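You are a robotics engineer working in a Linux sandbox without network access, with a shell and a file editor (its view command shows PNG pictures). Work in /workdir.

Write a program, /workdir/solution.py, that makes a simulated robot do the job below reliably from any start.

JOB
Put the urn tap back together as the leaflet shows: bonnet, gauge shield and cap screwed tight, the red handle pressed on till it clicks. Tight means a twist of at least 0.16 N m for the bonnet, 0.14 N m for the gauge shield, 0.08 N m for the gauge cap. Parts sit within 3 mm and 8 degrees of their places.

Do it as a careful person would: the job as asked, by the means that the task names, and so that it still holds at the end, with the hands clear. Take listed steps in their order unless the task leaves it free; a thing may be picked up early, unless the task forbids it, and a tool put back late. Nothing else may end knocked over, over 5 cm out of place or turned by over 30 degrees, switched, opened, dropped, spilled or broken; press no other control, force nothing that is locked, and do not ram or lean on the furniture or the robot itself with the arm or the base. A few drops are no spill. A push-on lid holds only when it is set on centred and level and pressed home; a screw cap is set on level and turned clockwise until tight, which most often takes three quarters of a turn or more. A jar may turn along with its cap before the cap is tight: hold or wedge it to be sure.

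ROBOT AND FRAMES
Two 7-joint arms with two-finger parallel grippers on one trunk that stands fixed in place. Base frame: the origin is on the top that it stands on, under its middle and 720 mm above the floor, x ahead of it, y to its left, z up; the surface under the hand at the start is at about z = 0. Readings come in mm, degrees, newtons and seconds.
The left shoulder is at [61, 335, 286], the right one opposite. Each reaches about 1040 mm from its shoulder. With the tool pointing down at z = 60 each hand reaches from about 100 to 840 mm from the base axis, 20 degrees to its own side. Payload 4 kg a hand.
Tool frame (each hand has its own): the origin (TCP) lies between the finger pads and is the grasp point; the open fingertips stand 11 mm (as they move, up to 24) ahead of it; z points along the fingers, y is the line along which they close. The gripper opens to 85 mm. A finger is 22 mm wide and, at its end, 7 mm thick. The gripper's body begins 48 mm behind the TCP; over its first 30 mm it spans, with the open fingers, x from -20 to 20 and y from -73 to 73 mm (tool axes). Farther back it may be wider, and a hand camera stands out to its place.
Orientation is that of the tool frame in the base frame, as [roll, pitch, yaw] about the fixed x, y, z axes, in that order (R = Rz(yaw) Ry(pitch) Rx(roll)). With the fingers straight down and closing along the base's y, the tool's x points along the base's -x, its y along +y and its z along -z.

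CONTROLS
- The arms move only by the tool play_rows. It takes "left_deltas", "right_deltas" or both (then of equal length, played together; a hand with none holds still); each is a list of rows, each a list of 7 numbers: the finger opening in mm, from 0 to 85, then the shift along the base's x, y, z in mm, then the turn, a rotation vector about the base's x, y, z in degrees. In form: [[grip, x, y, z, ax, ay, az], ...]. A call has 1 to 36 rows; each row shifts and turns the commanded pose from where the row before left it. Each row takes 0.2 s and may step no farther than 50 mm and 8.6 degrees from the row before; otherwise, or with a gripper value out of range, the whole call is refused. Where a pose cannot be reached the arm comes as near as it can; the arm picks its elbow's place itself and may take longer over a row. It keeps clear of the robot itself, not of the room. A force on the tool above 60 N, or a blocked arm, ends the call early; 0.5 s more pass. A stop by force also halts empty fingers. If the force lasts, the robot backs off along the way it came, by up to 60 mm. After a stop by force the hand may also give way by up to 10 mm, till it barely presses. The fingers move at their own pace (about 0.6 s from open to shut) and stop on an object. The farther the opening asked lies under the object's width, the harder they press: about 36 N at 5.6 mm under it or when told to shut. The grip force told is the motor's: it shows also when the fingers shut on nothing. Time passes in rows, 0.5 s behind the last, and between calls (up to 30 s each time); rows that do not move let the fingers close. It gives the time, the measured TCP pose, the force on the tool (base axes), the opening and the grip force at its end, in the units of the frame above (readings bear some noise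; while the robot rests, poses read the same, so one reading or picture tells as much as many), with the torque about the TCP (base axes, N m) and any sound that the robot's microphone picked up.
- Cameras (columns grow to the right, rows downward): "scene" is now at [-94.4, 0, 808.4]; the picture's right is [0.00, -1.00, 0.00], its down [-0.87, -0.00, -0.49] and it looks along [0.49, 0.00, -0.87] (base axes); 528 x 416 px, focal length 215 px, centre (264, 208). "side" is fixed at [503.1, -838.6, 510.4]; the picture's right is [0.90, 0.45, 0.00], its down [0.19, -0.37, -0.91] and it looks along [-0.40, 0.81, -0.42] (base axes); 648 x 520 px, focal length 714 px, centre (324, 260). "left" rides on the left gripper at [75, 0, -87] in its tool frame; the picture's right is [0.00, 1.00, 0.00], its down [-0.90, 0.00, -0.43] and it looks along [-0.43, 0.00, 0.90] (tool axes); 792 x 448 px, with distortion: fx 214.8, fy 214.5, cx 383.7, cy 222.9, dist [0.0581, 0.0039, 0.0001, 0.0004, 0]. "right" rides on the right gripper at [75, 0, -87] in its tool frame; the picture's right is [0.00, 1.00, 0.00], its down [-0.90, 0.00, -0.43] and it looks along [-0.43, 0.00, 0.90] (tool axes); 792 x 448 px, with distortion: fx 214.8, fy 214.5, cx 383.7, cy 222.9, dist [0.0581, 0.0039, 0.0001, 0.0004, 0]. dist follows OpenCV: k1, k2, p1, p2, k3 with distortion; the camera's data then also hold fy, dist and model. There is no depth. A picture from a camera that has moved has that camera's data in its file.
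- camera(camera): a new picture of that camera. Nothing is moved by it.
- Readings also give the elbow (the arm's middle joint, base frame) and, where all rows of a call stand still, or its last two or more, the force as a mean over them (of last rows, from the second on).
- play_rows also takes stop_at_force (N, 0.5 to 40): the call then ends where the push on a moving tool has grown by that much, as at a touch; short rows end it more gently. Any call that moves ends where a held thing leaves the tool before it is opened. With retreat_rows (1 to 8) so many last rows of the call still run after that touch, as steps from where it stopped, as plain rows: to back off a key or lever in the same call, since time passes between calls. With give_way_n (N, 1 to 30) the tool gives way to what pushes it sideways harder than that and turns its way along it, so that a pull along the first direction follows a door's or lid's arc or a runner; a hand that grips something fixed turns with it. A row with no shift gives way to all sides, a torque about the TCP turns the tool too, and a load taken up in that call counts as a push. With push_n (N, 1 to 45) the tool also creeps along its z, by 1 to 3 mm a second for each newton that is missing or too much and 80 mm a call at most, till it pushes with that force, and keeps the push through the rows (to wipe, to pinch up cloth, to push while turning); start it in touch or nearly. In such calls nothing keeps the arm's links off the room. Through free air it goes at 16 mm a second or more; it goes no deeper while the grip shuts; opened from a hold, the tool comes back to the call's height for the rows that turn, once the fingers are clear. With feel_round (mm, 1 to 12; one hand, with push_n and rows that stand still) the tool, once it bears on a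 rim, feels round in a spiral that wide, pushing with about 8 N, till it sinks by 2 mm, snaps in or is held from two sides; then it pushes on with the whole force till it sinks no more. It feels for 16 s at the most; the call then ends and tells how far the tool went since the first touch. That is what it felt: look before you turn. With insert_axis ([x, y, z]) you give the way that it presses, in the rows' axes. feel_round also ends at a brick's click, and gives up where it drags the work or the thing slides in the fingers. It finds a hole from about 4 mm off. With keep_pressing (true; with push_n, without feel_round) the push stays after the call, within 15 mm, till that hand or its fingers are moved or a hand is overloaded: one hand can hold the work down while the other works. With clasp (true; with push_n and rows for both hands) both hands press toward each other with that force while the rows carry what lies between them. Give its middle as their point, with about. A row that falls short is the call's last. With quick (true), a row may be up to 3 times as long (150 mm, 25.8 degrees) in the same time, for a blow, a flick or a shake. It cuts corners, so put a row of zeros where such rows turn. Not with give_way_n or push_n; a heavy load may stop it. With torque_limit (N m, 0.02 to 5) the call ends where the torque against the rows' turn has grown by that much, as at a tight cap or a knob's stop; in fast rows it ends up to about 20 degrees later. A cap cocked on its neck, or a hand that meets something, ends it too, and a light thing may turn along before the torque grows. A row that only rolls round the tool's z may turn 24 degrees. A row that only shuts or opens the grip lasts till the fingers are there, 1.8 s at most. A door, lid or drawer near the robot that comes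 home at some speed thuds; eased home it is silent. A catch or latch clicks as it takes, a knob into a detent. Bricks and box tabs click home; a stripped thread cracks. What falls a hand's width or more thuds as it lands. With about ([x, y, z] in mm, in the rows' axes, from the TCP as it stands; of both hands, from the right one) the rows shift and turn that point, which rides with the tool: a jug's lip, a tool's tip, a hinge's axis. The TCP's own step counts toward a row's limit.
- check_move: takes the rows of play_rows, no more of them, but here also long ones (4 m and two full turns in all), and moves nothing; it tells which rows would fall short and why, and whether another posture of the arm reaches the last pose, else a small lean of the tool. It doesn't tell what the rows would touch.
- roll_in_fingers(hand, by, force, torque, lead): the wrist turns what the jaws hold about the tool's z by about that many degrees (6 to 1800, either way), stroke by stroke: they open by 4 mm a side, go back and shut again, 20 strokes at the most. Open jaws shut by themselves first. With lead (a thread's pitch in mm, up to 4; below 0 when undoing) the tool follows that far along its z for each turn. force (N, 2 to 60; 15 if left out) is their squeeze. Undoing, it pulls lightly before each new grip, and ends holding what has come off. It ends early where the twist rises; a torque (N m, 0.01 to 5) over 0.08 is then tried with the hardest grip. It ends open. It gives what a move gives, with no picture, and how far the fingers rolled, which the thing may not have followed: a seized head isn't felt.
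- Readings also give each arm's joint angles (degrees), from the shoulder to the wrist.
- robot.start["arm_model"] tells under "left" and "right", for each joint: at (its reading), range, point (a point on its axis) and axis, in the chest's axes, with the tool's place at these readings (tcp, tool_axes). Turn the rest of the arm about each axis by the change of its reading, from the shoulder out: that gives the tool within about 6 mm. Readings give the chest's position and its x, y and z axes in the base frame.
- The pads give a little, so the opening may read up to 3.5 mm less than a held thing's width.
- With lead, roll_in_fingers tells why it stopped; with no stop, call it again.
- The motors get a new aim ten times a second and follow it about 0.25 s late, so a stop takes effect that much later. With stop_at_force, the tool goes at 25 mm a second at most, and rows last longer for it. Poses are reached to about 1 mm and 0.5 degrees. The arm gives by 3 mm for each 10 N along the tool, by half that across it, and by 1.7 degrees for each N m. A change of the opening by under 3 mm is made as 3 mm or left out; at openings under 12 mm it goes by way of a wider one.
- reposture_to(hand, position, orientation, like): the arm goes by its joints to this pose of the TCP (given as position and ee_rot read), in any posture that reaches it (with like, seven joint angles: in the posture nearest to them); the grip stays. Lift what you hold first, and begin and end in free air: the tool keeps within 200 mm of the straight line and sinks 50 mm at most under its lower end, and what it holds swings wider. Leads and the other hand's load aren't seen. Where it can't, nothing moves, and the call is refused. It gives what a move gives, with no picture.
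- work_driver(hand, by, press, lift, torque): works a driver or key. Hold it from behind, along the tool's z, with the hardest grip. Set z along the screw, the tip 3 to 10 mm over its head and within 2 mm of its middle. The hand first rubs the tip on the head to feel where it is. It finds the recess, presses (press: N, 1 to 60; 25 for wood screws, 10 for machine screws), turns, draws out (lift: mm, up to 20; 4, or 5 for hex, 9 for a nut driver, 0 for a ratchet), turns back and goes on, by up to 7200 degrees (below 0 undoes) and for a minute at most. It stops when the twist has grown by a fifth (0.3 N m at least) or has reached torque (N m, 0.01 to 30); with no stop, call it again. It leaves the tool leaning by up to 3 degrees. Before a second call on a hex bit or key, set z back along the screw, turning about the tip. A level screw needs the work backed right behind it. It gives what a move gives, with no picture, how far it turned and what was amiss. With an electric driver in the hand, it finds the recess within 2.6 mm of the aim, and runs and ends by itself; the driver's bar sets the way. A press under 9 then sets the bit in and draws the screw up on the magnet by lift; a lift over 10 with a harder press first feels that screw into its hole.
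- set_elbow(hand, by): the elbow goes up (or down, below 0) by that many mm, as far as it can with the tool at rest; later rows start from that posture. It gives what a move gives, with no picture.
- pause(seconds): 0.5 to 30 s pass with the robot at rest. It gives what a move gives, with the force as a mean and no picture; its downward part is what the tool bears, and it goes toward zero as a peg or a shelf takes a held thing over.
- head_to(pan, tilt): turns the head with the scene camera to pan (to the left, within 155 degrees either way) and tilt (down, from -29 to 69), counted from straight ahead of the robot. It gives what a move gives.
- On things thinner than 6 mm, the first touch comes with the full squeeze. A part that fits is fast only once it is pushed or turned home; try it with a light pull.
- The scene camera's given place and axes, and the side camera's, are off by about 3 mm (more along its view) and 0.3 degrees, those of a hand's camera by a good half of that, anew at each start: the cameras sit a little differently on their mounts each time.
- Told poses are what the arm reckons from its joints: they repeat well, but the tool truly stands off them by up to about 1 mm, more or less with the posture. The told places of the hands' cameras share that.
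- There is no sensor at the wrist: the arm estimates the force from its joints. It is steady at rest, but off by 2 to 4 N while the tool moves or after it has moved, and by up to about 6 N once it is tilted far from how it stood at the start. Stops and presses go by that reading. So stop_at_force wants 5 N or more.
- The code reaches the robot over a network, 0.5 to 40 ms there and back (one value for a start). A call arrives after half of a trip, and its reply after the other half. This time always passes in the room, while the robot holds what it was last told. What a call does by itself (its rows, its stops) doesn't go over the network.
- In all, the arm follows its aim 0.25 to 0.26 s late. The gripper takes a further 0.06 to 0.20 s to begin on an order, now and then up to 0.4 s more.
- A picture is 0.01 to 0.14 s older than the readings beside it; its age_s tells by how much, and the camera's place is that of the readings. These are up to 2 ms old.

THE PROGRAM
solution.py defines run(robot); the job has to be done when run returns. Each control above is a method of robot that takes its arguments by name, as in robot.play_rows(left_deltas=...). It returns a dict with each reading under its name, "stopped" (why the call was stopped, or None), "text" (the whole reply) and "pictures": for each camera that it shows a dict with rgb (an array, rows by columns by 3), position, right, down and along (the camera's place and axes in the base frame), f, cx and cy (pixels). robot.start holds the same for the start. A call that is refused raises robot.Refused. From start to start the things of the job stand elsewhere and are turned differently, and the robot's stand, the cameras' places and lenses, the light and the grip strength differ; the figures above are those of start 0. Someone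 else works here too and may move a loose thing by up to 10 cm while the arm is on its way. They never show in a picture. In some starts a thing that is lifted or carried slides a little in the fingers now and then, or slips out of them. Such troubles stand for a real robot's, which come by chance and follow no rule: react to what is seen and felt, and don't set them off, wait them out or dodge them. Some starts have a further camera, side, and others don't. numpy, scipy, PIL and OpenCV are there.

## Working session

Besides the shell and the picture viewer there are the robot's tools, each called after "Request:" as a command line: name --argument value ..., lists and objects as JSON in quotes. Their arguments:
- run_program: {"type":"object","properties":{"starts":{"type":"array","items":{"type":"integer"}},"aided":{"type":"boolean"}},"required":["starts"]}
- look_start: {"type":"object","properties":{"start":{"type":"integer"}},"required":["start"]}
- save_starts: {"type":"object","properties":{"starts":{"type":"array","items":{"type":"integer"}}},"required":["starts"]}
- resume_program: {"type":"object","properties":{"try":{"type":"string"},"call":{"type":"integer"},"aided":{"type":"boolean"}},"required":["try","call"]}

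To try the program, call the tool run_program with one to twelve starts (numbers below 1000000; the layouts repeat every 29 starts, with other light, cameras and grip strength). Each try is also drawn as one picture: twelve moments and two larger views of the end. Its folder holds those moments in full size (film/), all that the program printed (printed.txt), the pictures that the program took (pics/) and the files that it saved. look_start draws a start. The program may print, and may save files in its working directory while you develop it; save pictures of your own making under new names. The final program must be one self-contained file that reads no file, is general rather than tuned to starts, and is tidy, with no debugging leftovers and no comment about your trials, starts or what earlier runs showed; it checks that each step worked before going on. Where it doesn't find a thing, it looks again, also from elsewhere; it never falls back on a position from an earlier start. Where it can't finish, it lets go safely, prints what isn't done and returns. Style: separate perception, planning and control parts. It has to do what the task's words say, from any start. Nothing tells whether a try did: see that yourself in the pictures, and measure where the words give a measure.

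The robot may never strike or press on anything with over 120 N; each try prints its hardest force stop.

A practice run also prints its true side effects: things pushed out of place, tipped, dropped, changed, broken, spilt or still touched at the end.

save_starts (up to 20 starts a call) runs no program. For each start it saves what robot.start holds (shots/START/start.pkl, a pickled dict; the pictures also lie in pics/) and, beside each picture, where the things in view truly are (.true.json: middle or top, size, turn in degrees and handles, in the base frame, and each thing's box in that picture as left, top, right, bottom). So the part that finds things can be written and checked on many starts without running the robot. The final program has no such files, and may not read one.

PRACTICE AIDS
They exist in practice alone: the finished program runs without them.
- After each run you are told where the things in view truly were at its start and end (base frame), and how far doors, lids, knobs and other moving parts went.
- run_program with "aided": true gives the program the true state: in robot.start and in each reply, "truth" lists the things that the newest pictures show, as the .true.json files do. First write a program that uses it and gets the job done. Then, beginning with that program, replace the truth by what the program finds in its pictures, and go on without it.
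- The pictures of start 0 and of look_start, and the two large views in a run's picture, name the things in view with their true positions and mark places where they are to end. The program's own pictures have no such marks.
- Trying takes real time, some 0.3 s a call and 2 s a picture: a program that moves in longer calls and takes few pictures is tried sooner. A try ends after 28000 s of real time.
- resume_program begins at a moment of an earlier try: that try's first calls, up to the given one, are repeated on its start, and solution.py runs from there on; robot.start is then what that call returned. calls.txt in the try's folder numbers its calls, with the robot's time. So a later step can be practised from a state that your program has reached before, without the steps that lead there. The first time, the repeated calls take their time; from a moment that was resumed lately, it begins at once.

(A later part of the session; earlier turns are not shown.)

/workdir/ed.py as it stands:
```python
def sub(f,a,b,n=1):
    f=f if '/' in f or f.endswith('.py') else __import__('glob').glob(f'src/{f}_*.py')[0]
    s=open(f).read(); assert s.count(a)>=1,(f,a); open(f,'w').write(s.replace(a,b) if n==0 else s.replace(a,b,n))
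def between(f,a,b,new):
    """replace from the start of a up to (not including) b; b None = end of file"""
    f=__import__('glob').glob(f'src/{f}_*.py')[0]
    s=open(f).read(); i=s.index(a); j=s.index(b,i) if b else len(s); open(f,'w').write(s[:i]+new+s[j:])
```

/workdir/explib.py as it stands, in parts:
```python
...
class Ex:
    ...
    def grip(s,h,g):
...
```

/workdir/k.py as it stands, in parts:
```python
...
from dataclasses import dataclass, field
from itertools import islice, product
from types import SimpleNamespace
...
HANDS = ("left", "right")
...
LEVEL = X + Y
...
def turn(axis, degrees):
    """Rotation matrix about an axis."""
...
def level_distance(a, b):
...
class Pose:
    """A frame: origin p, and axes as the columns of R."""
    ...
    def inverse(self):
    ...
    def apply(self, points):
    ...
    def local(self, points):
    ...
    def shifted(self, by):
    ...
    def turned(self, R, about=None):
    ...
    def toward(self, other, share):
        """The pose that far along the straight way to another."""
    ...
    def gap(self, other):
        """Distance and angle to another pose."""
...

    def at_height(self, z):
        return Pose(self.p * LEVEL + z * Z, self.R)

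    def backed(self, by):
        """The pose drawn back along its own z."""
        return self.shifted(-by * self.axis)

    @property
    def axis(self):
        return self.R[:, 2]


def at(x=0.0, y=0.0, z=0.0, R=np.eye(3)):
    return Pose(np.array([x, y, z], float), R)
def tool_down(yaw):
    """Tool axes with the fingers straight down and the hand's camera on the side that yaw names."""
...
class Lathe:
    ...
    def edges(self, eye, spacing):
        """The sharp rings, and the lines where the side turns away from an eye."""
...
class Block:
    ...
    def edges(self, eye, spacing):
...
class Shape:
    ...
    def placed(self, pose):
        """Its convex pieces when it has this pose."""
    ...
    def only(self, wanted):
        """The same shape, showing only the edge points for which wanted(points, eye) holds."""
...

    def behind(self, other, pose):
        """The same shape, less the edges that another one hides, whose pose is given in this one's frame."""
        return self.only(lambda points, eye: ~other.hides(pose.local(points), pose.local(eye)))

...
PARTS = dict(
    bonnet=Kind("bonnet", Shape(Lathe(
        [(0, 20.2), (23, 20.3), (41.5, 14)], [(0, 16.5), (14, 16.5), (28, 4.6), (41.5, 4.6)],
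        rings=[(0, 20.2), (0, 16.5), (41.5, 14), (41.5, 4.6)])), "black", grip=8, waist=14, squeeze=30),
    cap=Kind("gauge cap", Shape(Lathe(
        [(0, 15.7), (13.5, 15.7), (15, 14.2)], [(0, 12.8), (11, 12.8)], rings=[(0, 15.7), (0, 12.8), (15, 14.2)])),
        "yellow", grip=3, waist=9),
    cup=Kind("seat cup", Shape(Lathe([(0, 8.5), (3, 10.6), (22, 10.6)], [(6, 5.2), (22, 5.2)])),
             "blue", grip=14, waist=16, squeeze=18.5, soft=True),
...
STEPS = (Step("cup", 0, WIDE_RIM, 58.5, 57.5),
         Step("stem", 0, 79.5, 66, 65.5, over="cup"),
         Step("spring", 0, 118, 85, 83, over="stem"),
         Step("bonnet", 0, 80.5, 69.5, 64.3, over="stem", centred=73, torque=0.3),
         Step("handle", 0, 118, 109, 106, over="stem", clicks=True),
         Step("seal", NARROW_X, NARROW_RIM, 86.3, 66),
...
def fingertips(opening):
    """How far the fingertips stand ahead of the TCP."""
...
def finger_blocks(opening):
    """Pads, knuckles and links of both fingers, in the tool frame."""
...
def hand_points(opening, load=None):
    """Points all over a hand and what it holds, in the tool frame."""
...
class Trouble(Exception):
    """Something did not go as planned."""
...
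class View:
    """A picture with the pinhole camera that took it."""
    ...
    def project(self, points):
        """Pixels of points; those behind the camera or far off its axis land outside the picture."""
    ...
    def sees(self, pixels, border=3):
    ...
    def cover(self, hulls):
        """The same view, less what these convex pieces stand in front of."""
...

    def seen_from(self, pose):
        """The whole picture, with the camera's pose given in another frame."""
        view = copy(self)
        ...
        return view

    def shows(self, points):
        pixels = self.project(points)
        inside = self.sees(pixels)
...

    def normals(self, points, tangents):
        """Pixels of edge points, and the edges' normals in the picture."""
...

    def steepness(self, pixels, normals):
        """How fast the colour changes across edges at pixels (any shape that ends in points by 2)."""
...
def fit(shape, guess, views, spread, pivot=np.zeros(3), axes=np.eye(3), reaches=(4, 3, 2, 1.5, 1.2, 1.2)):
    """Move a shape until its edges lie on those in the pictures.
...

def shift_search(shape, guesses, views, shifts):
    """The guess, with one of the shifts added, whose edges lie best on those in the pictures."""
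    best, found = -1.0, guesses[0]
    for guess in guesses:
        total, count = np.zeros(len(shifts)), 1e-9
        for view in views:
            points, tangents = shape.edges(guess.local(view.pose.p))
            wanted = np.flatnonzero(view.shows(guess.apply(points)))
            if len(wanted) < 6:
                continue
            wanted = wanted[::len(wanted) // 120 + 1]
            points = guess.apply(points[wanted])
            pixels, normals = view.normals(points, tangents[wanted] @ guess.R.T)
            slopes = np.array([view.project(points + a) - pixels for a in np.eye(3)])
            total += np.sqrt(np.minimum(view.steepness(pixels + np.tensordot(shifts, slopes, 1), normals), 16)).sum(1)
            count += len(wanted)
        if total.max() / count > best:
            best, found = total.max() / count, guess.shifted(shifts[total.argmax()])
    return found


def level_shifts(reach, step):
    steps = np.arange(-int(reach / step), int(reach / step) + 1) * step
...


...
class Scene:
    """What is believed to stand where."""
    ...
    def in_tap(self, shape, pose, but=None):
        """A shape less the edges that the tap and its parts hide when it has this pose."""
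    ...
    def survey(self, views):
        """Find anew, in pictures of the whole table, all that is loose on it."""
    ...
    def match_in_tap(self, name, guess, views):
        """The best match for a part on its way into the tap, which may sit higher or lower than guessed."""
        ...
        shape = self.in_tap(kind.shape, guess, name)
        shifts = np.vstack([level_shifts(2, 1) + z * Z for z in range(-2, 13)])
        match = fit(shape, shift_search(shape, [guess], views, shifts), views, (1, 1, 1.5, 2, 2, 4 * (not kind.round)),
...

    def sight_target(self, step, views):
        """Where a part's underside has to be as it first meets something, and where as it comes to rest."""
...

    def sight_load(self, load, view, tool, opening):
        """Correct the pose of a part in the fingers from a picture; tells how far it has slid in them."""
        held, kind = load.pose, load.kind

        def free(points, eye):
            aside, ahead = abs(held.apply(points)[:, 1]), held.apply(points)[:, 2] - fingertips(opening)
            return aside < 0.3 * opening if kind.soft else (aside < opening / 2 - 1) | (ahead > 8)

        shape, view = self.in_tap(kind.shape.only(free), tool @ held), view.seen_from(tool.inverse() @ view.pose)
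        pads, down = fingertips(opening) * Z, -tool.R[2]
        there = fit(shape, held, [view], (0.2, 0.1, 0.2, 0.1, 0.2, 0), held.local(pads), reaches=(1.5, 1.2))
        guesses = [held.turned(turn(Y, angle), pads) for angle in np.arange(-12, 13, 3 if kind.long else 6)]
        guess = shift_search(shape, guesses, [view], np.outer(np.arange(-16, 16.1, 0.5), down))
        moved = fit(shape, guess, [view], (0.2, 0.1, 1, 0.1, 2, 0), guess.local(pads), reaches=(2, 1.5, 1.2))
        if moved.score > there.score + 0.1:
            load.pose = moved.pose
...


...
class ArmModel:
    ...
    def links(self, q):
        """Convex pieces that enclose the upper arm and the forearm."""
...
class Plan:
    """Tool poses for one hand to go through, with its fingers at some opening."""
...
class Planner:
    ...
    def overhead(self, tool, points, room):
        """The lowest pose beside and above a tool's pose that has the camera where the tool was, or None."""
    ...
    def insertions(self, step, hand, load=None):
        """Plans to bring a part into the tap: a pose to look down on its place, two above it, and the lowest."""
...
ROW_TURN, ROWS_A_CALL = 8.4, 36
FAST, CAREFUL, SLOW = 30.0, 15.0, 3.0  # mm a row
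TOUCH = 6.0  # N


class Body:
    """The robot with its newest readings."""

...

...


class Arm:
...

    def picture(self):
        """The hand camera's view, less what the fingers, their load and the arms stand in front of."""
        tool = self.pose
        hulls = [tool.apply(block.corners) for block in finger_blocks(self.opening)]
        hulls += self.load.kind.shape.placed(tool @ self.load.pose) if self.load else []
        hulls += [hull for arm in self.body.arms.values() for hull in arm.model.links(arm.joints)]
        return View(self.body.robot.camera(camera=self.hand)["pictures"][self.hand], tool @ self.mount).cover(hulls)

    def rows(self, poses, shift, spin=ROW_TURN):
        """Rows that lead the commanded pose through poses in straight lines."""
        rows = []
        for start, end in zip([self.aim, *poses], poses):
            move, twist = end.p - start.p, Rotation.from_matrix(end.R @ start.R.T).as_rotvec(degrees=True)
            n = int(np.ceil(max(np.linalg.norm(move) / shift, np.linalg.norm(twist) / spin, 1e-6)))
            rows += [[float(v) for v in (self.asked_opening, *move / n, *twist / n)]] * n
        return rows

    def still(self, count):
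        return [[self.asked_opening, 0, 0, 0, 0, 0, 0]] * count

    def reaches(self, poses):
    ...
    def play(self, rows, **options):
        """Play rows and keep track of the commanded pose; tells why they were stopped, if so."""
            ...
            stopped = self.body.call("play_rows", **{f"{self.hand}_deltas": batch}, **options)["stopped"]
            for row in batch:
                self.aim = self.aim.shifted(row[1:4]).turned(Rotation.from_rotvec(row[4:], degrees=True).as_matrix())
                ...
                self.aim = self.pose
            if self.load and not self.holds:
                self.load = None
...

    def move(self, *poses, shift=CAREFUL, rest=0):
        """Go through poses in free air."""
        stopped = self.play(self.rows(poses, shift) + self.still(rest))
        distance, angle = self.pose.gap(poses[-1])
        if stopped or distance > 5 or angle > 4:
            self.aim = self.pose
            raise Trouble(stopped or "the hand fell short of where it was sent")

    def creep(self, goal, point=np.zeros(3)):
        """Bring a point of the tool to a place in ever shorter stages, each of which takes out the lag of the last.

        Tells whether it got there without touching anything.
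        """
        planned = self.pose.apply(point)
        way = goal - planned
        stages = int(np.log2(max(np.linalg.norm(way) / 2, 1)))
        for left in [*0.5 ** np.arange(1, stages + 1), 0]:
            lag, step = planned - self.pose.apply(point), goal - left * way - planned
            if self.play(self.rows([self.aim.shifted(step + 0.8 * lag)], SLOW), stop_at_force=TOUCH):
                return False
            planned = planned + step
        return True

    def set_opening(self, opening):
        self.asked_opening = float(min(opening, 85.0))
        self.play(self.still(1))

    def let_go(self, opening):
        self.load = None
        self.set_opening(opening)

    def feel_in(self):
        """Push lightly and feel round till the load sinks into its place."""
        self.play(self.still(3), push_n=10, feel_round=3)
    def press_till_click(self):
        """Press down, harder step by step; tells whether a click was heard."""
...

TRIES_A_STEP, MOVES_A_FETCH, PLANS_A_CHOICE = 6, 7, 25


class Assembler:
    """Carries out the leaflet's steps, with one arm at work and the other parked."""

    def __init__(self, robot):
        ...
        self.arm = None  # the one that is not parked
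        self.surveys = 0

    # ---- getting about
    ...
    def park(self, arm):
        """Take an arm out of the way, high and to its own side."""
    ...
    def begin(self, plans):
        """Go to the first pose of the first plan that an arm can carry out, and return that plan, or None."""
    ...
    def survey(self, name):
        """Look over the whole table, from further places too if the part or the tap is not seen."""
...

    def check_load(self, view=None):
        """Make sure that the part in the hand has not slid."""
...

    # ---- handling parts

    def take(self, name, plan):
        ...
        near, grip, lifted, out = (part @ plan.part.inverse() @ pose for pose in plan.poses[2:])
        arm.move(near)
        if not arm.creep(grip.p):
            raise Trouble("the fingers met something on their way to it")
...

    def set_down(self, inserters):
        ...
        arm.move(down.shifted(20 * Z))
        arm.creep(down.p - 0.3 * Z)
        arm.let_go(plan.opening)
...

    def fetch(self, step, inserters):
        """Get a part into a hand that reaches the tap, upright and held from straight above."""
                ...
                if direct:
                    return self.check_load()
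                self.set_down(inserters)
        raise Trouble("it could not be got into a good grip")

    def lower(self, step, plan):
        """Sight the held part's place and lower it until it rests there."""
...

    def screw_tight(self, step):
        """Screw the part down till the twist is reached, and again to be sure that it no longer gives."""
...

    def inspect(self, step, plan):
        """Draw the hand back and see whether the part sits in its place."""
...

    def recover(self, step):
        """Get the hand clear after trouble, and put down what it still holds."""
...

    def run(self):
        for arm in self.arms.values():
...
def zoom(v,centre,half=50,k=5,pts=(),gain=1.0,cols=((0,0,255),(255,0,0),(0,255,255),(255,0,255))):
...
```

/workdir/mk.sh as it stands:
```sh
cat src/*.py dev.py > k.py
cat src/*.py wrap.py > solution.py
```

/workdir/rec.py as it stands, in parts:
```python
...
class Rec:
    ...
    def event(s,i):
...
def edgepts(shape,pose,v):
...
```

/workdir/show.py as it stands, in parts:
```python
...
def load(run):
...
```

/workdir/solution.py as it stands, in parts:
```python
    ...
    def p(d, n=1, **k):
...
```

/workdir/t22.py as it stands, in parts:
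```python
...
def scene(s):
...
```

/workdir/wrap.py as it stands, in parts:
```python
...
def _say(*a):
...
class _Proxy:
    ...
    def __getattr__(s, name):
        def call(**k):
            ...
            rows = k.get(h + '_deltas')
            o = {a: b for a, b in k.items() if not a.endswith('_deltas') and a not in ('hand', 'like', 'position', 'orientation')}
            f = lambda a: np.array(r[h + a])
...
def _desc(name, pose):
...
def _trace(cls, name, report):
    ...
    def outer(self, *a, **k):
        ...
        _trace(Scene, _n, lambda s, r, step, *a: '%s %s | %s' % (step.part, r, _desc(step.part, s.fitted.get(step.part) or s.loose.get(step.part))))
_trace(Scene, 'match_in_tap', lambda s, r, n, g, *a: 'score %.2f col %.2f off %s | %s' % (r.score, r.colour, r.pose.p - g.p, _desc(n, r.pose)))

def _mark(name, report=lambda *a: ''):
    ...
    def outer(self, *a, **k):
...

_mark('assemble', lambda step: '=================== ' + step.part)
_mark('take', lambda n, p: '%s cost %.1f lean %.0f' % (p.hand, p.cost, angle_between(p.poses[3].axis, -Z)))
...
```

Request:
resume_program --try "runs/028_start0" --call 108

```text
start 0: the program ran to its end; ended at 542 s after 336 calls; force stops 0; side effects: tap stem is still touched; picture: runs/031_start0/film.png
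truly, at the start (base frame, mm): seat cup middle [189.0, -318.0, 11.0], turned 25.0 degrees; valve stem middle [200.0, 214.0, 26.0], turned -23.0 degrees; valve spring middle [101.0, -91.0, 8.0], turned -131.0 degrees; gauge seal middle [194.0, -164.0, 4.0], turned -141.0 degrees; sight tube middle [284.0, 138.0, 54.0], turned -91.0 degrees; bonnet middle [179.0, -99.0, 21.0], turned -130.0 degrees; tap handle middle [218.0, 79.0, 9.0], turned 73.0 degrees; gauge shield middle [403.0, 322.0, 14.0], turned -158.0 degrees; gauge cap middle [247.0, -179.0, 8.0], turned 151.0 degrees; leaflet middle [489.0, -24.0, 133.0], turned -91.0 degrees; wash jet middle [303.0, -375.0, 17.0], turned -91.0 degrees; spacer bush middle [371.0, -367.0, 8.0], turned -91.0 degrees; wash jet middle [258.0, -374.0, 17.0], turned -91.0 degrees; wash jet middle [302.0, -419.0, 17.0], turned -91.0 degrees; wash jet middle [257.0, -418.0, 17.0], turned -91.0 degrees; wash jet middle [213.0, -373.0, 17.0], turned -91.0 degrees
truly, at the end (base frame, mm): seat cup middle [266.0, 24.0, 69.0], turned 53.0 degrees; valve stem middle [275.0, 42.0, 167.0], turned -39.0 degrees; valve spring middle [101.0, -91.0, 8.0], turned -131.0 degrees; gauge seal middle [194.0, -164.0, 4.0], turned -141.0 degrees; sight tube middle [284.0, 138.0, 54.0], turned -91.0 degrees; bonnet middle [179.0, -99.0, 21.0], turned -130.0 degrees; tap handle middle [218.0, 79.0, 9.0], turned 73.0 degrees; gauge shield middle [403.0, 322.0, 14.0], turned -158.0 degrees; gauge cap middle [247.0, -179.0, 8.0], turned 151.0 degrees; draining block middle [284.0, 163.0, 9.0], turned -91.0 degrees; leaflet middle [489.0, -24.0, 133.0], turned -91.0 degrees; folded blue t-shirt middle [195.0, 578.0, 31.0], turned -89.0 degrees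; folded blue t-shirt middle [196.0, 569.0, 10.0], turned -92.0 degrees
```

```bash
cd /workdir && cat runs/031*/o.txt
```

```text
1 1 1
[0.5 0.2 0.3 0.3 0.7 0.5 0.5 0.2 0.5 0.5 0.5 0.3] [ 0.4  0.1  0.2  0.2  0.2  0.1  0.2  0.   0.  -0.1  0.  -0.2]
[0.3 0.3 0.4 0.2 0.3 0.3 0.2 0.2 0.1 0.2 0.1 0.2] [-0.  -0.1 -0.1 -0.1 -0.1 -0.1 -0.  -0.1 -0.  -0.2 -0.1 -0.1]
[ 0.3 -0.1 -0.1  0.  -0.1  0.   0.  -0.1 -0.1  1.   0.8  1. ] [-0.3 -0.1 -0.2 -0.  -0.2  0.1 -0.1 -0.   0.1 -0.1 -0.1 -0.2]
[0.8 0.8 0.9 0.9 0.9 0.8 0.7 0.8 0.8 0.7 0.5 0.4] [-0.1 -0.3 -0.2 -0.2 -0.3 -0.3 -0.4 -0.3 -0.3 -0.4 -0.7  0.5]
mean 0.42 -0.08 sd within 0.20 0.15 [ 0.5  0.1  0.3 -0.1  0.3 -0.1  0.7 -0.2]
0.5 1 1
[0.7 0.7 1.  0.9 0.8 0.7 0.9 0.6 0.7 0.7 0.8 0.6] [-0.2 -0.2  0.1  0.1 -0.2 -0.2 -0.1 -0.2 -0.2 -0.2 -0.1 -0.3]
[0.4 0.5 0.4 0.4 0.4 0.4 0.7 0.7 0.4 0.5 0.5 0.6] [-0.3 -0.3 -0.4 -0.5 -0.3 -0.4 -0.5 -0.5 -0.4 -0.4 -0.3 -0.3]
[0.3 0.3 0.3 0.4 0.5 0.3 0.3 0.4 0.4 0.2 0.2 0.3] [-0.2 -0.  -0.1 -0.  -0.  -0.  -0.1 -0.  -0.   0.1  0.1 -0. ]
[0.8 1.  0.9 1.  0.8 0.8 1.  1.  0.9 0.9 0.8 0.8] [-0.7 -0.5 -0.6 -0.3 -0.7 -0.6 -0.6 -0.6 -0.8 -0.8 -0.6 -0.6]
mean 0.63 -0.29 sd within 0.10 0.10 [ 0.8 -0.1  0.5 -0.4  0.4 -0.   0.9 -0.6]
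0.5 1 0
[0.6 0.5 0.6 0.5 0.6 0.7 0.7 0.8 0.9 0.8 0.9 0.7] [-0.3 -0.2 -0.2 -0.3 -0.3 -0.4 -0.4 -0.3 -0.2 -0.6 -0.5 -0.3]
[0.6 0.6 0.7 0.6 0.7 0.7 0.7 0.7 0.7 0.9 1.  0.8] [-0.7 -0.6 -0.6 -0.5 -0.5 -0.6 -0.5 -0.5 -0.4 -0.5 -0.4 -0.7]
[0.2 0.3 0.3 0.2 0.2 0.4 0.4 0.3 0.3 0.2 0.2 0.4] [-0.2 -0.4 -0.4 -0.3 -0.3 -0.3 -0.3 -0.2 -0.3 -0.1 -0.1 -0.2]
[0.9 0.8 0.9 0.9 0.9 1.  1.  0.8 0.8 0.8 0.8 0.6] [-0.5 -0.4 -0.4 -0.6 -0.6 -0.5 -0.5 -0.5 -0.5 -0.4 -0.4 -0.6]
mean 0.66 -0.40 sd within 0.11 0.10 [ 0.7 -0.3  0.7 -0.6  0.3 -0.3  0.8 -0.5]
1 4 1
[ 0.9  0.9 -0.2 -0.1 -0.2 -0.1 -0.1  0.  -0.1 -0.1  0.   0. ] [-0.7 -0.8 -0.8 -0.8 -0.7 -0.6 -0.7 -0.8 -0.7 -0.7 -0.7 -0.9]
[0.5 0.7 0.7 0.6 0.9 0.7 0.6 0.7 0.9 0.6 0.7 0.8] [-0.9 -0.7 -0.8 -0.8 -0.9 -0.6 -0.7 -0.7 -0.5 -0.8 -0.7 -0.7]
[0.5 0.5 0.9 0.5 0.6 0.6 0.7 0.7 0.7 0.7 0.9 0.5] [-0.8 -0.7 -0.8 -0.9 -0.7 -0.6 -1.  -0.9 -0.9 -0.9 -1.  -1. ]
[0.3 0.5 0.5 0.4 0.4 0.3 0.3 0.7 0.5 0.5 0.5 0.5] [-0.9 -0.7 -0.7 -1.  -1.1 -0.9 -0.8 -0.9 -0.6 -0.9 -0.9 -0.9]
mean 0.49 -0.79 sd within 0.19 0.11 [ 0.1 -0.7  0.7 -0.8  0.7 -0.9  0.4 -0.8]
2 8 1
[-0.2 -0.2  0.  -0.1  0.1 -0.1  0.2 -0.2 -0.2  0.1  0.   0. ] [-0.9 -1.2 -1.  -1.1 -0.9 -0.9 -1.  -1.  -0.9 -1.1 -1.1 -0.9]
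[0.3 0.5 0.5 0.4 0.5 0.5 0.5 0.5 0.5 0.2 0.6 0.5] [-0.6 -0.6 -0.5 -0.6 -0.8 -0.6 -0.7 -0.5 -0.7 -0.8 -0.6 -0.9]
[0.2 0.2 0.3 0.2 0.4 0.3 0.2 0.3 0.2 0.3 0.2 0.2] [-1.2 -1.2 -1.2 -1.2 -1.2 -1.1 -1.3 -1.2 -1.2 -1.3 -1.2 -1.2]
[0.4 0.6 0.4 0.5 0.5 0.5 0.5 0.6 0.4 0.4 0.1 0.4] [-1.1 -1.2 -1.2 -1.1 -1.1 -1.3 -1.2 -1.2 -1.3 -1.2 -1.2 -1.2]
mean 0.29 -1.01 sd within 0.11 0.08 [-0.  -1.   0.5 -0.7  0.3 -1.2  0.4 -1.2]
2 1 1
[0.5 0.5 0.5 0.6 0.5 0.4 0.6 0.5 0.7 0.3 0.4 0.4] [-1.2 -1.2 -1.1 -1.  -1.  -1.1 -1.1 -1.1 -0.9 -1.3 -1.  -1.2]
[0.8 0.7 0.7 0.6 0.5 0.7 0.6 0.4 0.6 0.7 0.6 0.7] [-1.8 -1.8 -0.8 -1.4 -0.9 -1.1 -1.2 -1.3 -1.1 -1.1 -1.2 -1.1]
[0.6 0.6 0.7 0.6 0.4 0.4 0.5 0.4 0.3 0.2 0.1 0.2] [-1.3 -1.1 -1.3 -1.3 -1.2 -1.4 -1.2 -1.1 -1.4 -1.5 -1.2 -1.4]
[ 0.1  0.4  0.5  0.5  0.4  0.3  0.3  0.3  0.4 -0.   0.5  0.4] [-1.8 -1.8 -1.7 -1.6 -1.6 -1.5 -1.3 -1.5 -1.5 -1.2 -1.3 -1.4]
mean 0.49 -1.28 sd within 0.13 0.18 [ 0.5 -1.1  0.7 -1.3  0.5 -1.3  0.3 -1.5]
```

```bash
cd /workdir && python3 - <<'EOF'
import numpy as np
for dec in (1,2):
    aim=np.zeros(2); true=np.zeros(2)
    for c in range(6):
        rng=np.random.default_rng(0); o=[]
        for t in range(4):
            g=rng.uniform(-40,40,2); d=g-aim; aim=g; true+=3*np.round(d/3,dec); o+=list((true-aim).round(2))
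        print(dec,np.array(o))
EOF
python3 - <<'EOF'
from rec import *
R=Rec(28)
for i,e in enumerate(R.events):
    if e['what']=='sight_load':
        sc,(load,v,tool,op),e=R.event(i); print(load.name,(tool.axis*57.3)[:2],end='; ')
EOF
```

```text
1 [ 0.14  0.12  0.12 -0.02  0.14 -0.02  0.17 -0.06]
1 [ 0.14 -0.18  0.12 -0.32  0.14 -0.32  0.17 -0.36]
1 [ 0.14 -0.48  0.12 -0.62  0.14 -0.62  0.17 -0.66]
1 [ 0.14 -0.78  0.12 -0.92  0.14 -0.92  0.17 -0.96]
1 [ 0.14 -1.08  0.12 -1.22  0.14 -1.22  0.17 -1.26]
1 [ 0.14 -1.38  0.12 -1.52  0.14 -1.52  0.17 -1.56]
2 [-0.01 -0.    0.    0.01 -0.01  0.01 -0.01  0.  ]
2 [-0.01 -0.    0.    0.01 -0.01  0.01 -0.01  0.  ]
2 [-0.01 -0.    0.    0.01 -0.01  0.01 -0.01  0.  ]
2 [-0.01 -0.    0.    0.01 -0.01  0.01 -0.01  0.  ]
2 [-0.01 -0.    0.    0.01 -0.01  0.01 -0.01  0.  ]
2 [-0.01 -0.    0.    0.01 -0.01  0.01 -0.01  0.  ]
cup [0.2 0.1]; cup [0.09 0.05]; cup [0.09 0.05]; stem [0.03 0.1 ]; stem [0.07 0.31]; stem [-0.55  0.44]; spring [-0.29  0.08]; spring [ 2.68 -4.57]; spring [ 1.02 -6.07]; bonnet [-0.05 -0.09]; bonnet [-0.13 -0.18]; bonnet [-0.17 -0.1 ]; handle [ 42.84 -10.4 ]; handle [ 43.04 -10.4 ]; handle [-35.23  10.48]; handle [-35.28 -33.95]; handle [-0.02 -0.42]; handle [-0.3 -0.5]; handle [-0.2 -0.5]; handle [-0.3 -0.5]; 
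```

```bash
cd /workdir && grep -E "^(32[0-2]|33[6-9]|34[0-9]) " runs/028_start0/trace.txt | cut -c1-330; grep -E "^ ?(7[0-7]) " runs/028_start0/trace.txt | cut -c1-200
```

```text
320  573.1 PIC 53 right
320  573.1 E42 SIGHT_LOAD 0.1s handle slid 1.0 held [ 0.5  0.  44.2] ax [ -1.5  -0.  -57.3] | [265.6  23.9 135.1] tilt 1 yaw -90 TRUE [265.0, 24.0, 136.0] tilt 0 (n320)
321  574.6 r play (4, array([ 0. ,  0. , -1.5]))  -> [265.7  23.7 152.8] F [ 1.2  0.8 -0.1] w 10.1 35.3 q [45, 26, -20, 106, 11, 50, 19]   
322  575.9 r play (4, array([ 0. ,  0. , -1.5]))  -> [265.7  23.7 151.4] F [ 1.   0.2 -0.4] w 10.1 36.1 q [45, 26, -20, 106, 11, 50, 19]   
336  594.7 r play (4, array([ 0. ,  0. , -1.5]))  -> [266.   24.6 147.5] F [-2.  -8.4 40.3] w 10.1 36.0 q [47, 26, -18, 107, 11, 49, 19]   
337  596.0 r play (4, array([ 0. ,  0. , -1.5]))  -> [266.   24.8 147.2] F [-2.7 -9.3 43.6] w 10.1 36.4 q [47, 26, -18, 107, 11, 49, 19]   
338  597.3 r play (4, array([ 0. ,  0. , -1.5]))  -> [266.   24.8 147.2] F [ -4.6 -10.   46.2] w 10.1 35.3 q [47, 26, -18, 107, 11, 49, 20]   
338  597.3 !! TROUBLE in assemble it does not click
338  597.3 >> recover 
339  598.5 r play (3, array([ 0. ,  0.2, 45. ]))  -> [265.   23.9 170.6] F [ 1.   0.2 -0.9] w 10.1 35.2 q [46, 24, -19, 104, 10, 53, 20]   
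339  598.5 >> set_down 
340  598.5 PIC 54 right
340  598.5 E43 SIGHT_LOAD 0.1s handle slid 4.0 held [ 1.   0.  40.6] ax [ -3.4  -0.  -57.2] | [264.9  23.3 154.7] tilt 3 yaw -91 TRUE [265.0, 24.0, 153.0] tilt 1 (n340)
342  599.8 r play (2, array([ 0.,  0., 25.]))  -> [265.   24.  195.7] F [ 1.4  0.2 -1.2] w 10.1 36.4 q [45, 22, -20, 102, 9, 58, 21]   
343  602.1 r play (9, array([-65.5, 105.4,   0. ]))  -> [199.2 129.2 195.4] F [ 1.1 -1.7 -0.1] w 10.1 36.0 q [67, 31, -7, 86, 1, 65, -44]   
343  602.1 !! TROUBLE in set_down the hand fell short of where it was sent
343  602.1 !! TROUBLE in recover the hand fell short of where it was sent
343  602.1 Traceback (most recent call last):
 70  120.6 l play (1, array([0., 0., 0.]))  -> [265.7  23.5  97.8] F [-0.5  0.6  0.4] w 28.4 0.1 q [46, 27, -14, 118, 11, 36, -6]   
 70  120.6 >> inspect 
 71  121.8 l play (3, array([ 0. ,  0. , 20.1]))  -> [265.7  24.6 118. ] F [-0.9  0.2 -1.5] w 28.4 0.0 q [45, 25, -15, 117, 10, 40, -5]   
 72  121.8 PIC 14 left
 74  122.8 l play (2, array([ 0.,  0., 25.]))  -> [265.3  24.2 143.1] F [-1.3  0.2 -1.1] w 28.4 0.0 q [44, 22, -16, 115, 8, 44, -4]   
 75  124.0 l play (3, array([-36.8,  65.4,   0. ]))  -> [228.6  89.3 143.4] F [ 0.9 -0.5 -0.7] w 28.4 0.0 q [41, 14, -17, 127, 6, 39, -1]   
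 76  125.1 l play (3, array([  0.,   0., -25.]))  -> [227.6  88.8 117.7] F [1.  0.2 0.9] w 28.4 0.0 q [42, 18, -16, 129, 9, 34, -4]   
 77  125.1 PIC 15 left
 77  125.1 E7 MATCH_IN_TAP 0.1s score 0.78 col 0.69 off [ 0.6 -0.4 -0. ] | [266.1  23.1  69.5] tilt 1 yaw -91 TRUE [266.0, 24.0, 69.0] tilt 0 (n77)
 77  125.1 >> assemble =================== stem
```

```bash
cd /workdir && python3 - <<'EOF'
from ed import *
sub('c','[(6, 5.2), (22, 5.2)]','[(6, 4.8), (22, 4.8)]')
# ---- control
between('m','    def picture(self):','    def still(self','''    def picture(self):
        """The hand camera's view, less what the fingers and the arms stand in front of."""
        tool = self.pose
        hulls = [tool.apply(block.corners) for block in finger_blocks(self.opening)]
        hulls += [hull for arm in self.body.arms.values() for hull in arm.model.links(arm.joints)]
        return View(self.body.robot.camera(camera=self.hand)["pictures"][self.hand], tool @ self.mount).cover(hulls)

    def rows(self, poses, shift, spin=ROW_TURN):
        """Rows that lead the commanded pose through poses in straight lines; the robot takes them in tenths."""
        rows, aim = [], self.aim
        for start, end in zip([aim, *poses], poses):
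            distance, angle = start.gap(end)
            for share in np.linspace(0, 1, int(np.ceil(max(distance / shift, angle / spin, 1e-6))) + 1)[1:]:
                pose = start.toward(end, share)
                step = [*(pose.p - aim.p), *Rotation.from_matrix(pose.R @ aim.R.T).as_rotvec(degrees=True)]
                rows.append([self.asked_opening, *np.round(step, 1).tolist()])
                aim = after_row(aim, rows[-1])
        return rows

''')
sub('m','''class Body:''','''def after_row(pose, row):
    return pose.shifted(row[1:4]).turned(Rotation.from_rotvec(row[4:], degrees=True).as_matrix())


class Body:''')
between('m','            for row in batch:','            if self.load and','''            self.aim = self.pose if stopped or "push_n" in options else reduce(after_row, batch, self.aim)
''')
sub('a','from itertools import islice, product','from functools import reduce\nfrom itertools import cycle, islice, product')
between('m','    def move(self','    def set_opening','''    def move(self, *poses, shift=CAREFUL, rest=0):
        """Go through poses in free air."""
        for rows in (self.rows(poses, shift) + self.still(rest), self.still(5)):
            if stopped := self.play(rows):
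                raise Trouble(stopped)
            distance, angle = self.pose.gap(poses[-1])
            if distance < 3 and angle < 2:
                return
        self.aim = self.pose
        raise Trouble("the hand fell short of where it was sent")

    def creep(self, by):
        """Shift the tool slowly; tells whether it got there without touching anything."""
        return not self.play(self.rows([self.aim.shifted(by)], SLOW), stop_at_force=TOUCH)

    def line_up(self, goal, point):
        """Bring a point of the tool down to a place, so that it keeps its line when it goes on down.

        A joint that reverses jumps a little, so the last steps have to be straight ones.
        """
        for _ in range(4):
            self.move(self.aim.shifted(goal + 9 * Z - self.pose.apply(point)), shift=2 * SLOW)
            straight = 0
            for height in np.arange(7.5, -1, -1.5):
                off = goal + height * Z - self.pose.apply(point)
                straight = (straight + 1) * (np.linalg.norm(off * LEVEL) < LINED_UP)
                if not self.creep(off * (Z if straight else Z + 0.6 * LEVEL)):
                    return False
            if straight and level_distance(goal, self.pose.apply(point)) < 1.3 * LINED_UP:
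                break
        return True

''')
sub('m','TOUCH = 6.0  # N\n','TOUCH = 6.0  # N\nLINED_UP = 0.35\n')
# ---- perception
between('e','def shift_search','def level_shifts','''def shift_search(shape, guesses, views, shifts):
    """The guess, with one of the shifts added, whose edges lie best on those in the pictures."""
    best, found = -1.0, guesses[0]
    for guess in guesses:
        total, count = np.zeros((2, len(shifts)))
        for view in views:
            points, tangents = (a[::len(a) // 140 + 1] for a in shape.edges(guess.local(view.pose.p)))
            if len(points) < 6:
                continue
            _, normals = view.normals(guess.apply(points), tangents @ guess.R.T)
            pixels = view.project(guess.apply(points) + shifts[:, None])
            shown = view.open_at(pixels)
            total += (np.sqrt(np.minimum(view.steepness(pixels, normals), 16)) * shown).sum(1)
            count += shown.sum(1)
        merit = total / (count + 0.15 * count.max() + 1)
        if merit.max() > best:
            best, found = merit.max(), guess.shifted(shifts[merit.argmax()])
    return found


''')
between('d','    def shows(self','    def normals','''    def open_at(self, pixels):
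        """Whether pixels are in the picture and not covered."""
        inside = self.sees(pixels)
        column, row = np.moveaxis(np.round(pixels * inside[..., None]).astype(int), -1, 0)
        return inside & (self.covered[row, column] == 0)

    def shows(self, points):
        return self.open_at(self.project(points))

''')
between('d','    def seen_from(self','    def open_at','''    def seen_from(self, frame):
        """The same view, with the camera's pose given in another frame."""
        view = copy(self)
        view.pose = frame.inverse() @ self.pose
        return view

''')
between('g','    def sight_load(',None,'''    def sight_load(self, load, view, tool, opening):
        """Correct the pose of a part in the fingers from a picture; tells how far it has slid in them."""
        held, kind, view = load.pose, load.kind, view.seen_from(tool)
        shape = self.in_tap(kind.shape, tool @ held)
        if kind.soft:
            shape = shape.only(lambda points, eye: abs(held.apply(points)[:, 1]) < 0.3 * opening)
        pads, down = fingertips(opening) * Z, -tool.R[2]
        there = fit(shape, held, [view], (0.2, 0.1, 0.2, 0.1, 0.2, 0), held.local(pads), reaches=(1.5, 1.2))
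        guesses = [held.turned(turn(Y, angle), pads) for angle in (np.arange(-12, 13, 3) if kind.long else [0])]
        guess = shift_search(shape, guesses, [view], np.outer(np.arange(-16, 16.1, 0.5), down))
        moved = fit(shape, guess, [view], (0.2, 0.1, 1, 0.1, 2, 0), guess.local(pads), reaches=(2, 1.5, 1.2))
        if moved.score > there.score + 0.1:
            load.pose = moved.pose
        return np.linalg.norm(load.pose.apply(kind.shape.corners) - held.apply(kind.shape.corners), axis=1).max()
''')
sub('g','''    def sight_target(self, step, views):''','''    def sight_fitted(self, step, views):
        """Note where a part is that was let go over its place; tells whether it sits there."""
        home = self.tap @ at(step.x, 0, step.home)
        match = self.match_in_tap(step.part, home, views)
        off = home.local(match.pose.p)
        if match.convincing and off[2] < 2.5 and np.hypot(*off[:2]) < 3:
            self.fitted[step.part] = home
        elif match.convincing:
            self.loose[step.part] = match.pose
        return step.part in self.fitted

    def sight_target(self, step, views):''')
sub('g','shifts = np.vstack([level_shifts(2, 1) + z * Z for z in range(-2, 13)])','shifts = np.vstack([level_shifts(min(3 + z / 2, 7), 1) + z * Z for z in range(-2, 18)])')
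# ---- job
between('p','TRIES_A_STEP','class Assembler','''TRIES_A_STEP, MOVES_A_FETCH, PLANS_A_CHOICE = 8, 7, 25
NUDGES = ((0, 0), (0, 0), (0.8, 0), (-0.8, 0), (0, 0.8), (0, -0.8))  # of the aim, along the tool's x and y


''')
sub('p','        self.surveys = 0\n','')
sub('p','''        arm.move(near)
        if not arm.creep(grip.p):''','''        arm.move(near)
        if not arm.creep(grip.p - near.p):''')
sub('p','arm.creep(down.p - 0.3 * Z)','arm.creep(-20.3 * Z)')
between('p','    def lower(self','    def screw_tight','''    def lower(self, step, plan, nudge):
        """Sight the held part's place and lower the part until it rests there; tells whether it went in."""
        arm = self.arm
        views = [self.loaded_picture()]
        arm.move(*plan.poses[1:3], rest=1)
        views.append(self.loaded_picture())
        meets, rests = self.scene.sight_target(step, views)
        meets, underside = meets + arm.aim.R @ [*nudge, 0], arm.load.pose.p

        def height():
            return arm.pose.apply(underside)[2]

        def sink(by):
            goal = height() + by[2]
            for _ in range(2):
                if arm.creep(by * LEVEL + (goal - height()) * Z) or height() < rests[2] + 1.2:
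                    return True
                if not step.torque:
                    break
                arm.feel_in()
                by = 0 * by
            return height() < goal + 1.2

        arm.move(arm.aim.shifted((meets - arm.pose.apply(underside)) * LEVEL))
        if not arm.line_up(meets + 2.5 * Z, underside):
            return False
        if step.centred and not (sink(-6 * Z) and sink(rests + (step.centred - step.rests) * Z - arm.pose.apply(underside))):
            return False
        sink((rests[2] - 2 * bool(step.torque) - height()) * Z)
        self.loaded_picture()
        return height() < rests[2] + 2.5

    def insert(self, step, nudges):
        """Bring the held part into its place, with a slightly different aim after each miss."""
        arm = self.arm
        for nudge in islice(nudges, len(NUDGES)):
            plan = self.begin(self.planner.insertions(step, arm.hand, arm.load))
            if not plan:
                raise Trouble("the hand does not reach its place")
            if self.lower(step, plan, nudge):
                return
            arm.move(arm.aim.at_height(plan.poses[2].p[2]), shift=2 * SLOW)
        raise Trouble("it does not go in")

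''')
between('p','    def check_load(self','    # ---- handling parts','''    def loaded_picture(self):
        """Take a picture, make sure in it that the held part has not slid, and return what else it shows."""
        arm, view = self.arm, self.arm.picture()
        if self.scene.sight_load(arm.load, view, arm.pose, arm.opening) > 2:
            raise Trouble("it has slid in the fingers")
        return view.cover(arm.load.kind.shape.placed(arm.pose @ arm.load.pose))

''')
sub('p','''                    return self.check_load()
''','''                    return
''')
between('p','    def inspect(self','    def recover','''    def inspect(self, step):
        """Draw the hand back and make sure that the part sits in its place."""
        arm, points = self.arm, hand_points(self.arm.opening)
        top = self.scene.tap.p[2] + max(step.clears, step.home + PARTS[step.part].height) + 15
        arm.move(arm.aim.at_height(top + 10 + fingertips(arm.opening)), rest=1)
        views = [arm.picture()]
        looks = [self.planner.overhead(arm.aim.turned(turn(Z, yaw)), points, 12) for yaw in (0, 45, -45, 90, -90)]
        if self.begin(Plan(arm.hand, [look], 0, arm.opening) for look in looks if look):
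            views.append(arm.picture())
        if not self.scene.sight_fitted(step, views):
            raise Trouble("it does not sit in its place")

    def assemble(self, step, nudges):
        """One try at one step of the leaflet."""
        inserters = [hand for hand in HANDS if self.planner.insertions(step, hand)]
        if not inserters:
            raise Trouble("no hand reaches its place")
        self.fetch(step, inserters)
        self.insert(step, nudges)
        if step.torque:
            self.screw_tight(step)
        elif step.clicks and not self.arm.press_till_click():
            raise Trouble("it does not click")
        else:
            self.arm.let_go(self.arm.opening + 10)
        self.inspect(step)

''')
between('p','    def run(self):',None,'''    def carry_out(self, step):
        """Try a step until it is done; tells whether it is."""
        nudges, troubled = cycle(NUDGES), False
        for _ in range(TRIES_A_STEP):
            try:
                if troubled:
                    self.recover(step)
                self.assemble(step, nudges)
                return True
            except Trouble as trouble:
                print(f"{PARTS[step.part].label}: {trouble}")
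                troubled = True
        return False

    def run(self):
        for arm in self.arms.values():
            self.park(arm)
        self.survey(STEPS[0].part)
        for number, step in enumerate(STEPS):
            if not self.carry_out(step):
                print("Not done:", ", ".join(PARTS[left.part].label for left in STEPS[number:]))
                break
        if self.arm:
            self.park(self.arm)


def run(robot):
    Assembler(robot).run()
''')
sub('wrap.py',"_mark('assemble', lambda step:","_mark('assemble', lambda step, *a:")
sub('wrap.py',"_trace(Scene, 'match_in_tap', lambda s, r, n, g, *a: 'score %.2f col %.2f off %s | %s' % (r.score, r.colour, r.pose.p - g.p, _desc(n, r.pose)))","""_mit = Scene.match_in_tap
def _mit2(s, n, g, *a):
    r = _mit(s, n, g, *a); _say('MATCH score %.2f col %.2f off %s | %s' % (r.score, r.colour, r.pose.p - g.p, _desc(n, r.pose))); return r
Scene.match_in_tap = _mit2""")
sub('wrap.py',"""            o = {a: b""","""            if 'short' in r['text'] or 'reach' in r['text']: _say('TEXT', r['text'][:300].replace('\\n', ' '))
            o = {a: b""")
EOF
sh mk.sh; python3 - <<'EOF'
from rec import *
R=Rec(28)
for i,e in enumerate(R.events):
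    if e['what']!='sight_load': continue
    sc,a,e=R.event(i); load,v,tool,op=a; v.covered=0*v.covered; v=v.cover([tool.apply(b.corners) for b in finger_blocks(op)])
    if load.name=='spring': load.pose=Pose(np.array([0,0,27.1]),tool_down(0))
    t=time.time(); print(i,load.name,'%.1f'%sc.sight_load(load,v,tool,op),load.pose.p,'%.2fs'%(time.time()-t))
for i,e in enumerate(R.events):
    if e['what']!='match_in_tap': continue
    sc,(n,g,views),e=R.event(i); t=time.time(); m=sc.match_in_tap(n,g,views); print(i,n,m.pose.p-g.p,m.score,m.colour,time.time()-t)
EOF
```

```text
3 cup 0.0 [ 0.25  0.   38.84] 0.05s
4 cup 0.0 [ 0.25  0.   38.84] 0.04s
6 cup 0.0 [ 0.25  0.   38.84] 0.03s
10 stem 0.0 [ 0.17  0.   53.96] 0.08s
11 stem 0.0 [ 0.17  0.   53.96] 0.08s
13 stem 0.0 [ 0.17  0.   53.96] 0.08s
17 spring 1.3 [-0.29  0.02 27.63] 0.03s
18 spring 0.0 [ 0.   0.  27.1] 0.03s
20 spring 0.0 [ 0.   0.  27.1] 0.03s
24 bonnet 0.0 [-0.23 -0.   30.84] 0.06s
25 bonnet 0.0 [-0.23 -0.   30.84] 0.06s
27 bonnet 0.0 [-0.23 -0.   30.84] 0.06s
31 handle 0.0 [13.01  0.    4.4 ] 0.15s
32 handle 0.0 [13.01  0.    4.4 ] 0.15s
35 handle 0.0 [-9.97 -0.   29.31] 0.16s
36 handle 0.0 [-9.97 -0.   29.31] 0.16s
39 handle 0.0 [ 0.04  0.   44.76] 0.15s
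40 handle 0.0 [ 0.04  0.   44.76] 0.15s
42 handle 0.0 [ 0.04  0.   44.76] 0.15s
43 handle 2.4 [ 0.2 -0.  41.9] 0.16s
7 cup [ 0.69 -0.46  0.05] 0.734375 0.68846595 0.15468478202819824
14 stem [-0.7   5.2  12.63] 0.8082560257332427 0.7632117 0.16805005073547363
21 spring [-2.96  5.56 18.81] 0.45236650462439065 0.17141655 0.16235089302062988
28 bonnet [ 0.25 -0.15 -0.93] 0.7522177747968846 0.8543315 0.19162940979003906
```

```bash
cd /workdir && cat > t33.py <<'EOF'
from rec import *
R=Rec(28); ims=[]
for i in (10,11,13,18,20,42,43):
    sc,a,e=R.event(i); load,v,tool,op=a; v.covered=0*v.covered; v=v.cover([tool.apply(b.corners) for b in finger_blocks(op)])
    if load.name=='spring': load.pose=Pose(np.array([0,0,27.1]),tool_down(0))
    held=load.pose; w=v.seen_from(tool); shape=sc.in_tap(load.kind.shape,tool@held)
    for gamma in (1,.5):
        w=copy(w); w.cache={}; w.rgb=np.uint8(255*(v.rgb/255.)**gamma)
        S=[fit(shape,held.shifted(Z*s),[w],(.2,.1,.2,.1,.2,0),reaches=(1.5,1.2)) for s in range(-16,5,2)]
        print(i,load.name,gamma,np.array([m.score for m in S]),[m.edges for m in S][::5])
    P=edgepts(shape,tool@held,v); P=P[v.shows(P)]
    u=copy(v); u.rgb=np.uint8(255*(v.rgb/255.)**.5)
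    ims.append(zoom(u,(tool@held).apply(load.kind.middle)+[0,0,10],(25,65),4,[P[::2]]))
cv2.imwrite('v/a.png',np.hstack(ims))
EOF
python3 t33.py
```

```text
10 stem 1 [0.08 0.01 0.04 0.07 0.13 0.21 0.15 0.34 0.62 0.18 0.25] [23, 25, 49]
10 stem 0.5 [0.17 0.06 0.04 0.17 0.18 0.26 0.16 0.35 0.6  0.19 0.11] [23, 25, 49]
11 stem 1 [0.05 0.11 0.05 0.06 0.16 0.02 0.12 0.13 0.44 0.22 0.2 ] [23, 25, 49]
11 stem 0.5 [0.08 0.15 0.01 0.1  0.17 0.18 0.12 0.16 0.42 0.18 0.22] [23, 25, 49]
13 stem 1 [0.5  0.2  0.41 0.37 0.21 0.   0.24 0.15 0.35 0.35 0.16] [16, 20, 37]
13 stem 0.5 [0.5  0.3  0.52 0.44 0.3  0.05 0.24 0.16 0.35 0.18 0.16] [16, 20, 37]
18 spring 1 [0.12 0.26 0.12 0.22 0.18 0.22 0.28 0.32 0.54 0.36 0.42] [51, 51, 63]
18 spring 0.5 [0.11 0.25 0.11 0.23 0.18 0.21 0.28 0.31 0.5  0.32 0.39] [51, 51, 63]
20 spring 1 [0.1  0.02 0.07 0.06 0.07 0.02 0.29 0.33 0.15 0.   0.07] [15, 13, 15]
20 spring 0.5 [0.36 0.24 0.22 0.15 0.47 0.21 0.63 0.42 0.   0.02 0.  ] [15, 13, 15]
42 handle 1 [0.17 0.   0.   0.   0.12 0.27 0.27 0.81 0.81 0.82 0.17] [21, 34, 53]
42 handle 0.5 [0.22 0.   0.   0.   0.12 0.27 0.25 0.83 0.84 0.83 0.17] [21, 34, 53]
43 handle 1 [0.   0.   0.   0.04 0.15 0.12 0.66 0.86 0.08 0.1  0.09] [21, 32, 53]
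43 handle 0.5 [0.   0.   0.   0.1  0.22 0.03 0.68 0.84 0.13 0.08 0.09] [21, 32, 53]
```

View /workdir/v/a.png

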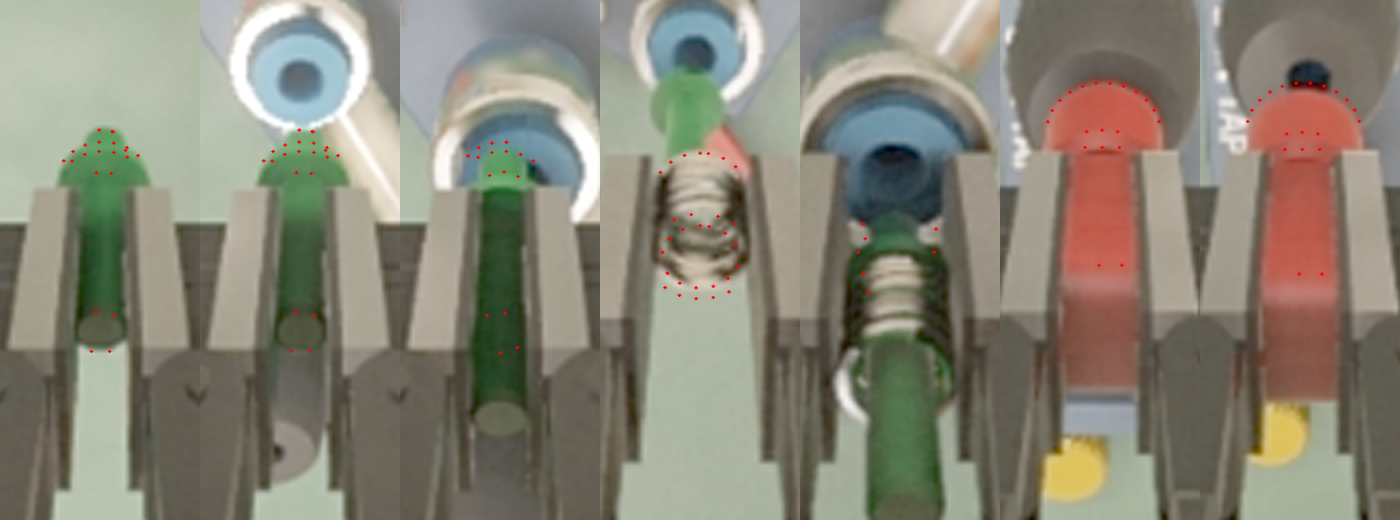

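```bash
cd /workdir && python3 - <<'EOF'
from ed import *
sub('g','''        shape = self.in_tap(kind.shape, tool @ held)
''','''        shape = self.in_tap(kind.shape, tool @ held).finer()
''')
sub('g','''        if moved.score > there.score + 0.1:
            load.pose''','''        if moved.score > there.score + 0.1 and moved.evidence > there.evidence:
            load.pose''')
sub('e','''    @property
    def convincing(self):''','''    @property
    def evidence(self):
        return self.edges * (self.score - 0.35)

    @property
    def convincing(self):''')
sub('b','''    def behind(self''','''    def finer(self):
        """The same shape with twice as many edge points, for a close look."""
        shape = copy(self)
        shape.spacing = self.spacing / 2
        return shape

    def behind(self''')
EOF
sh mk.sh
```

```text
(no output)
```

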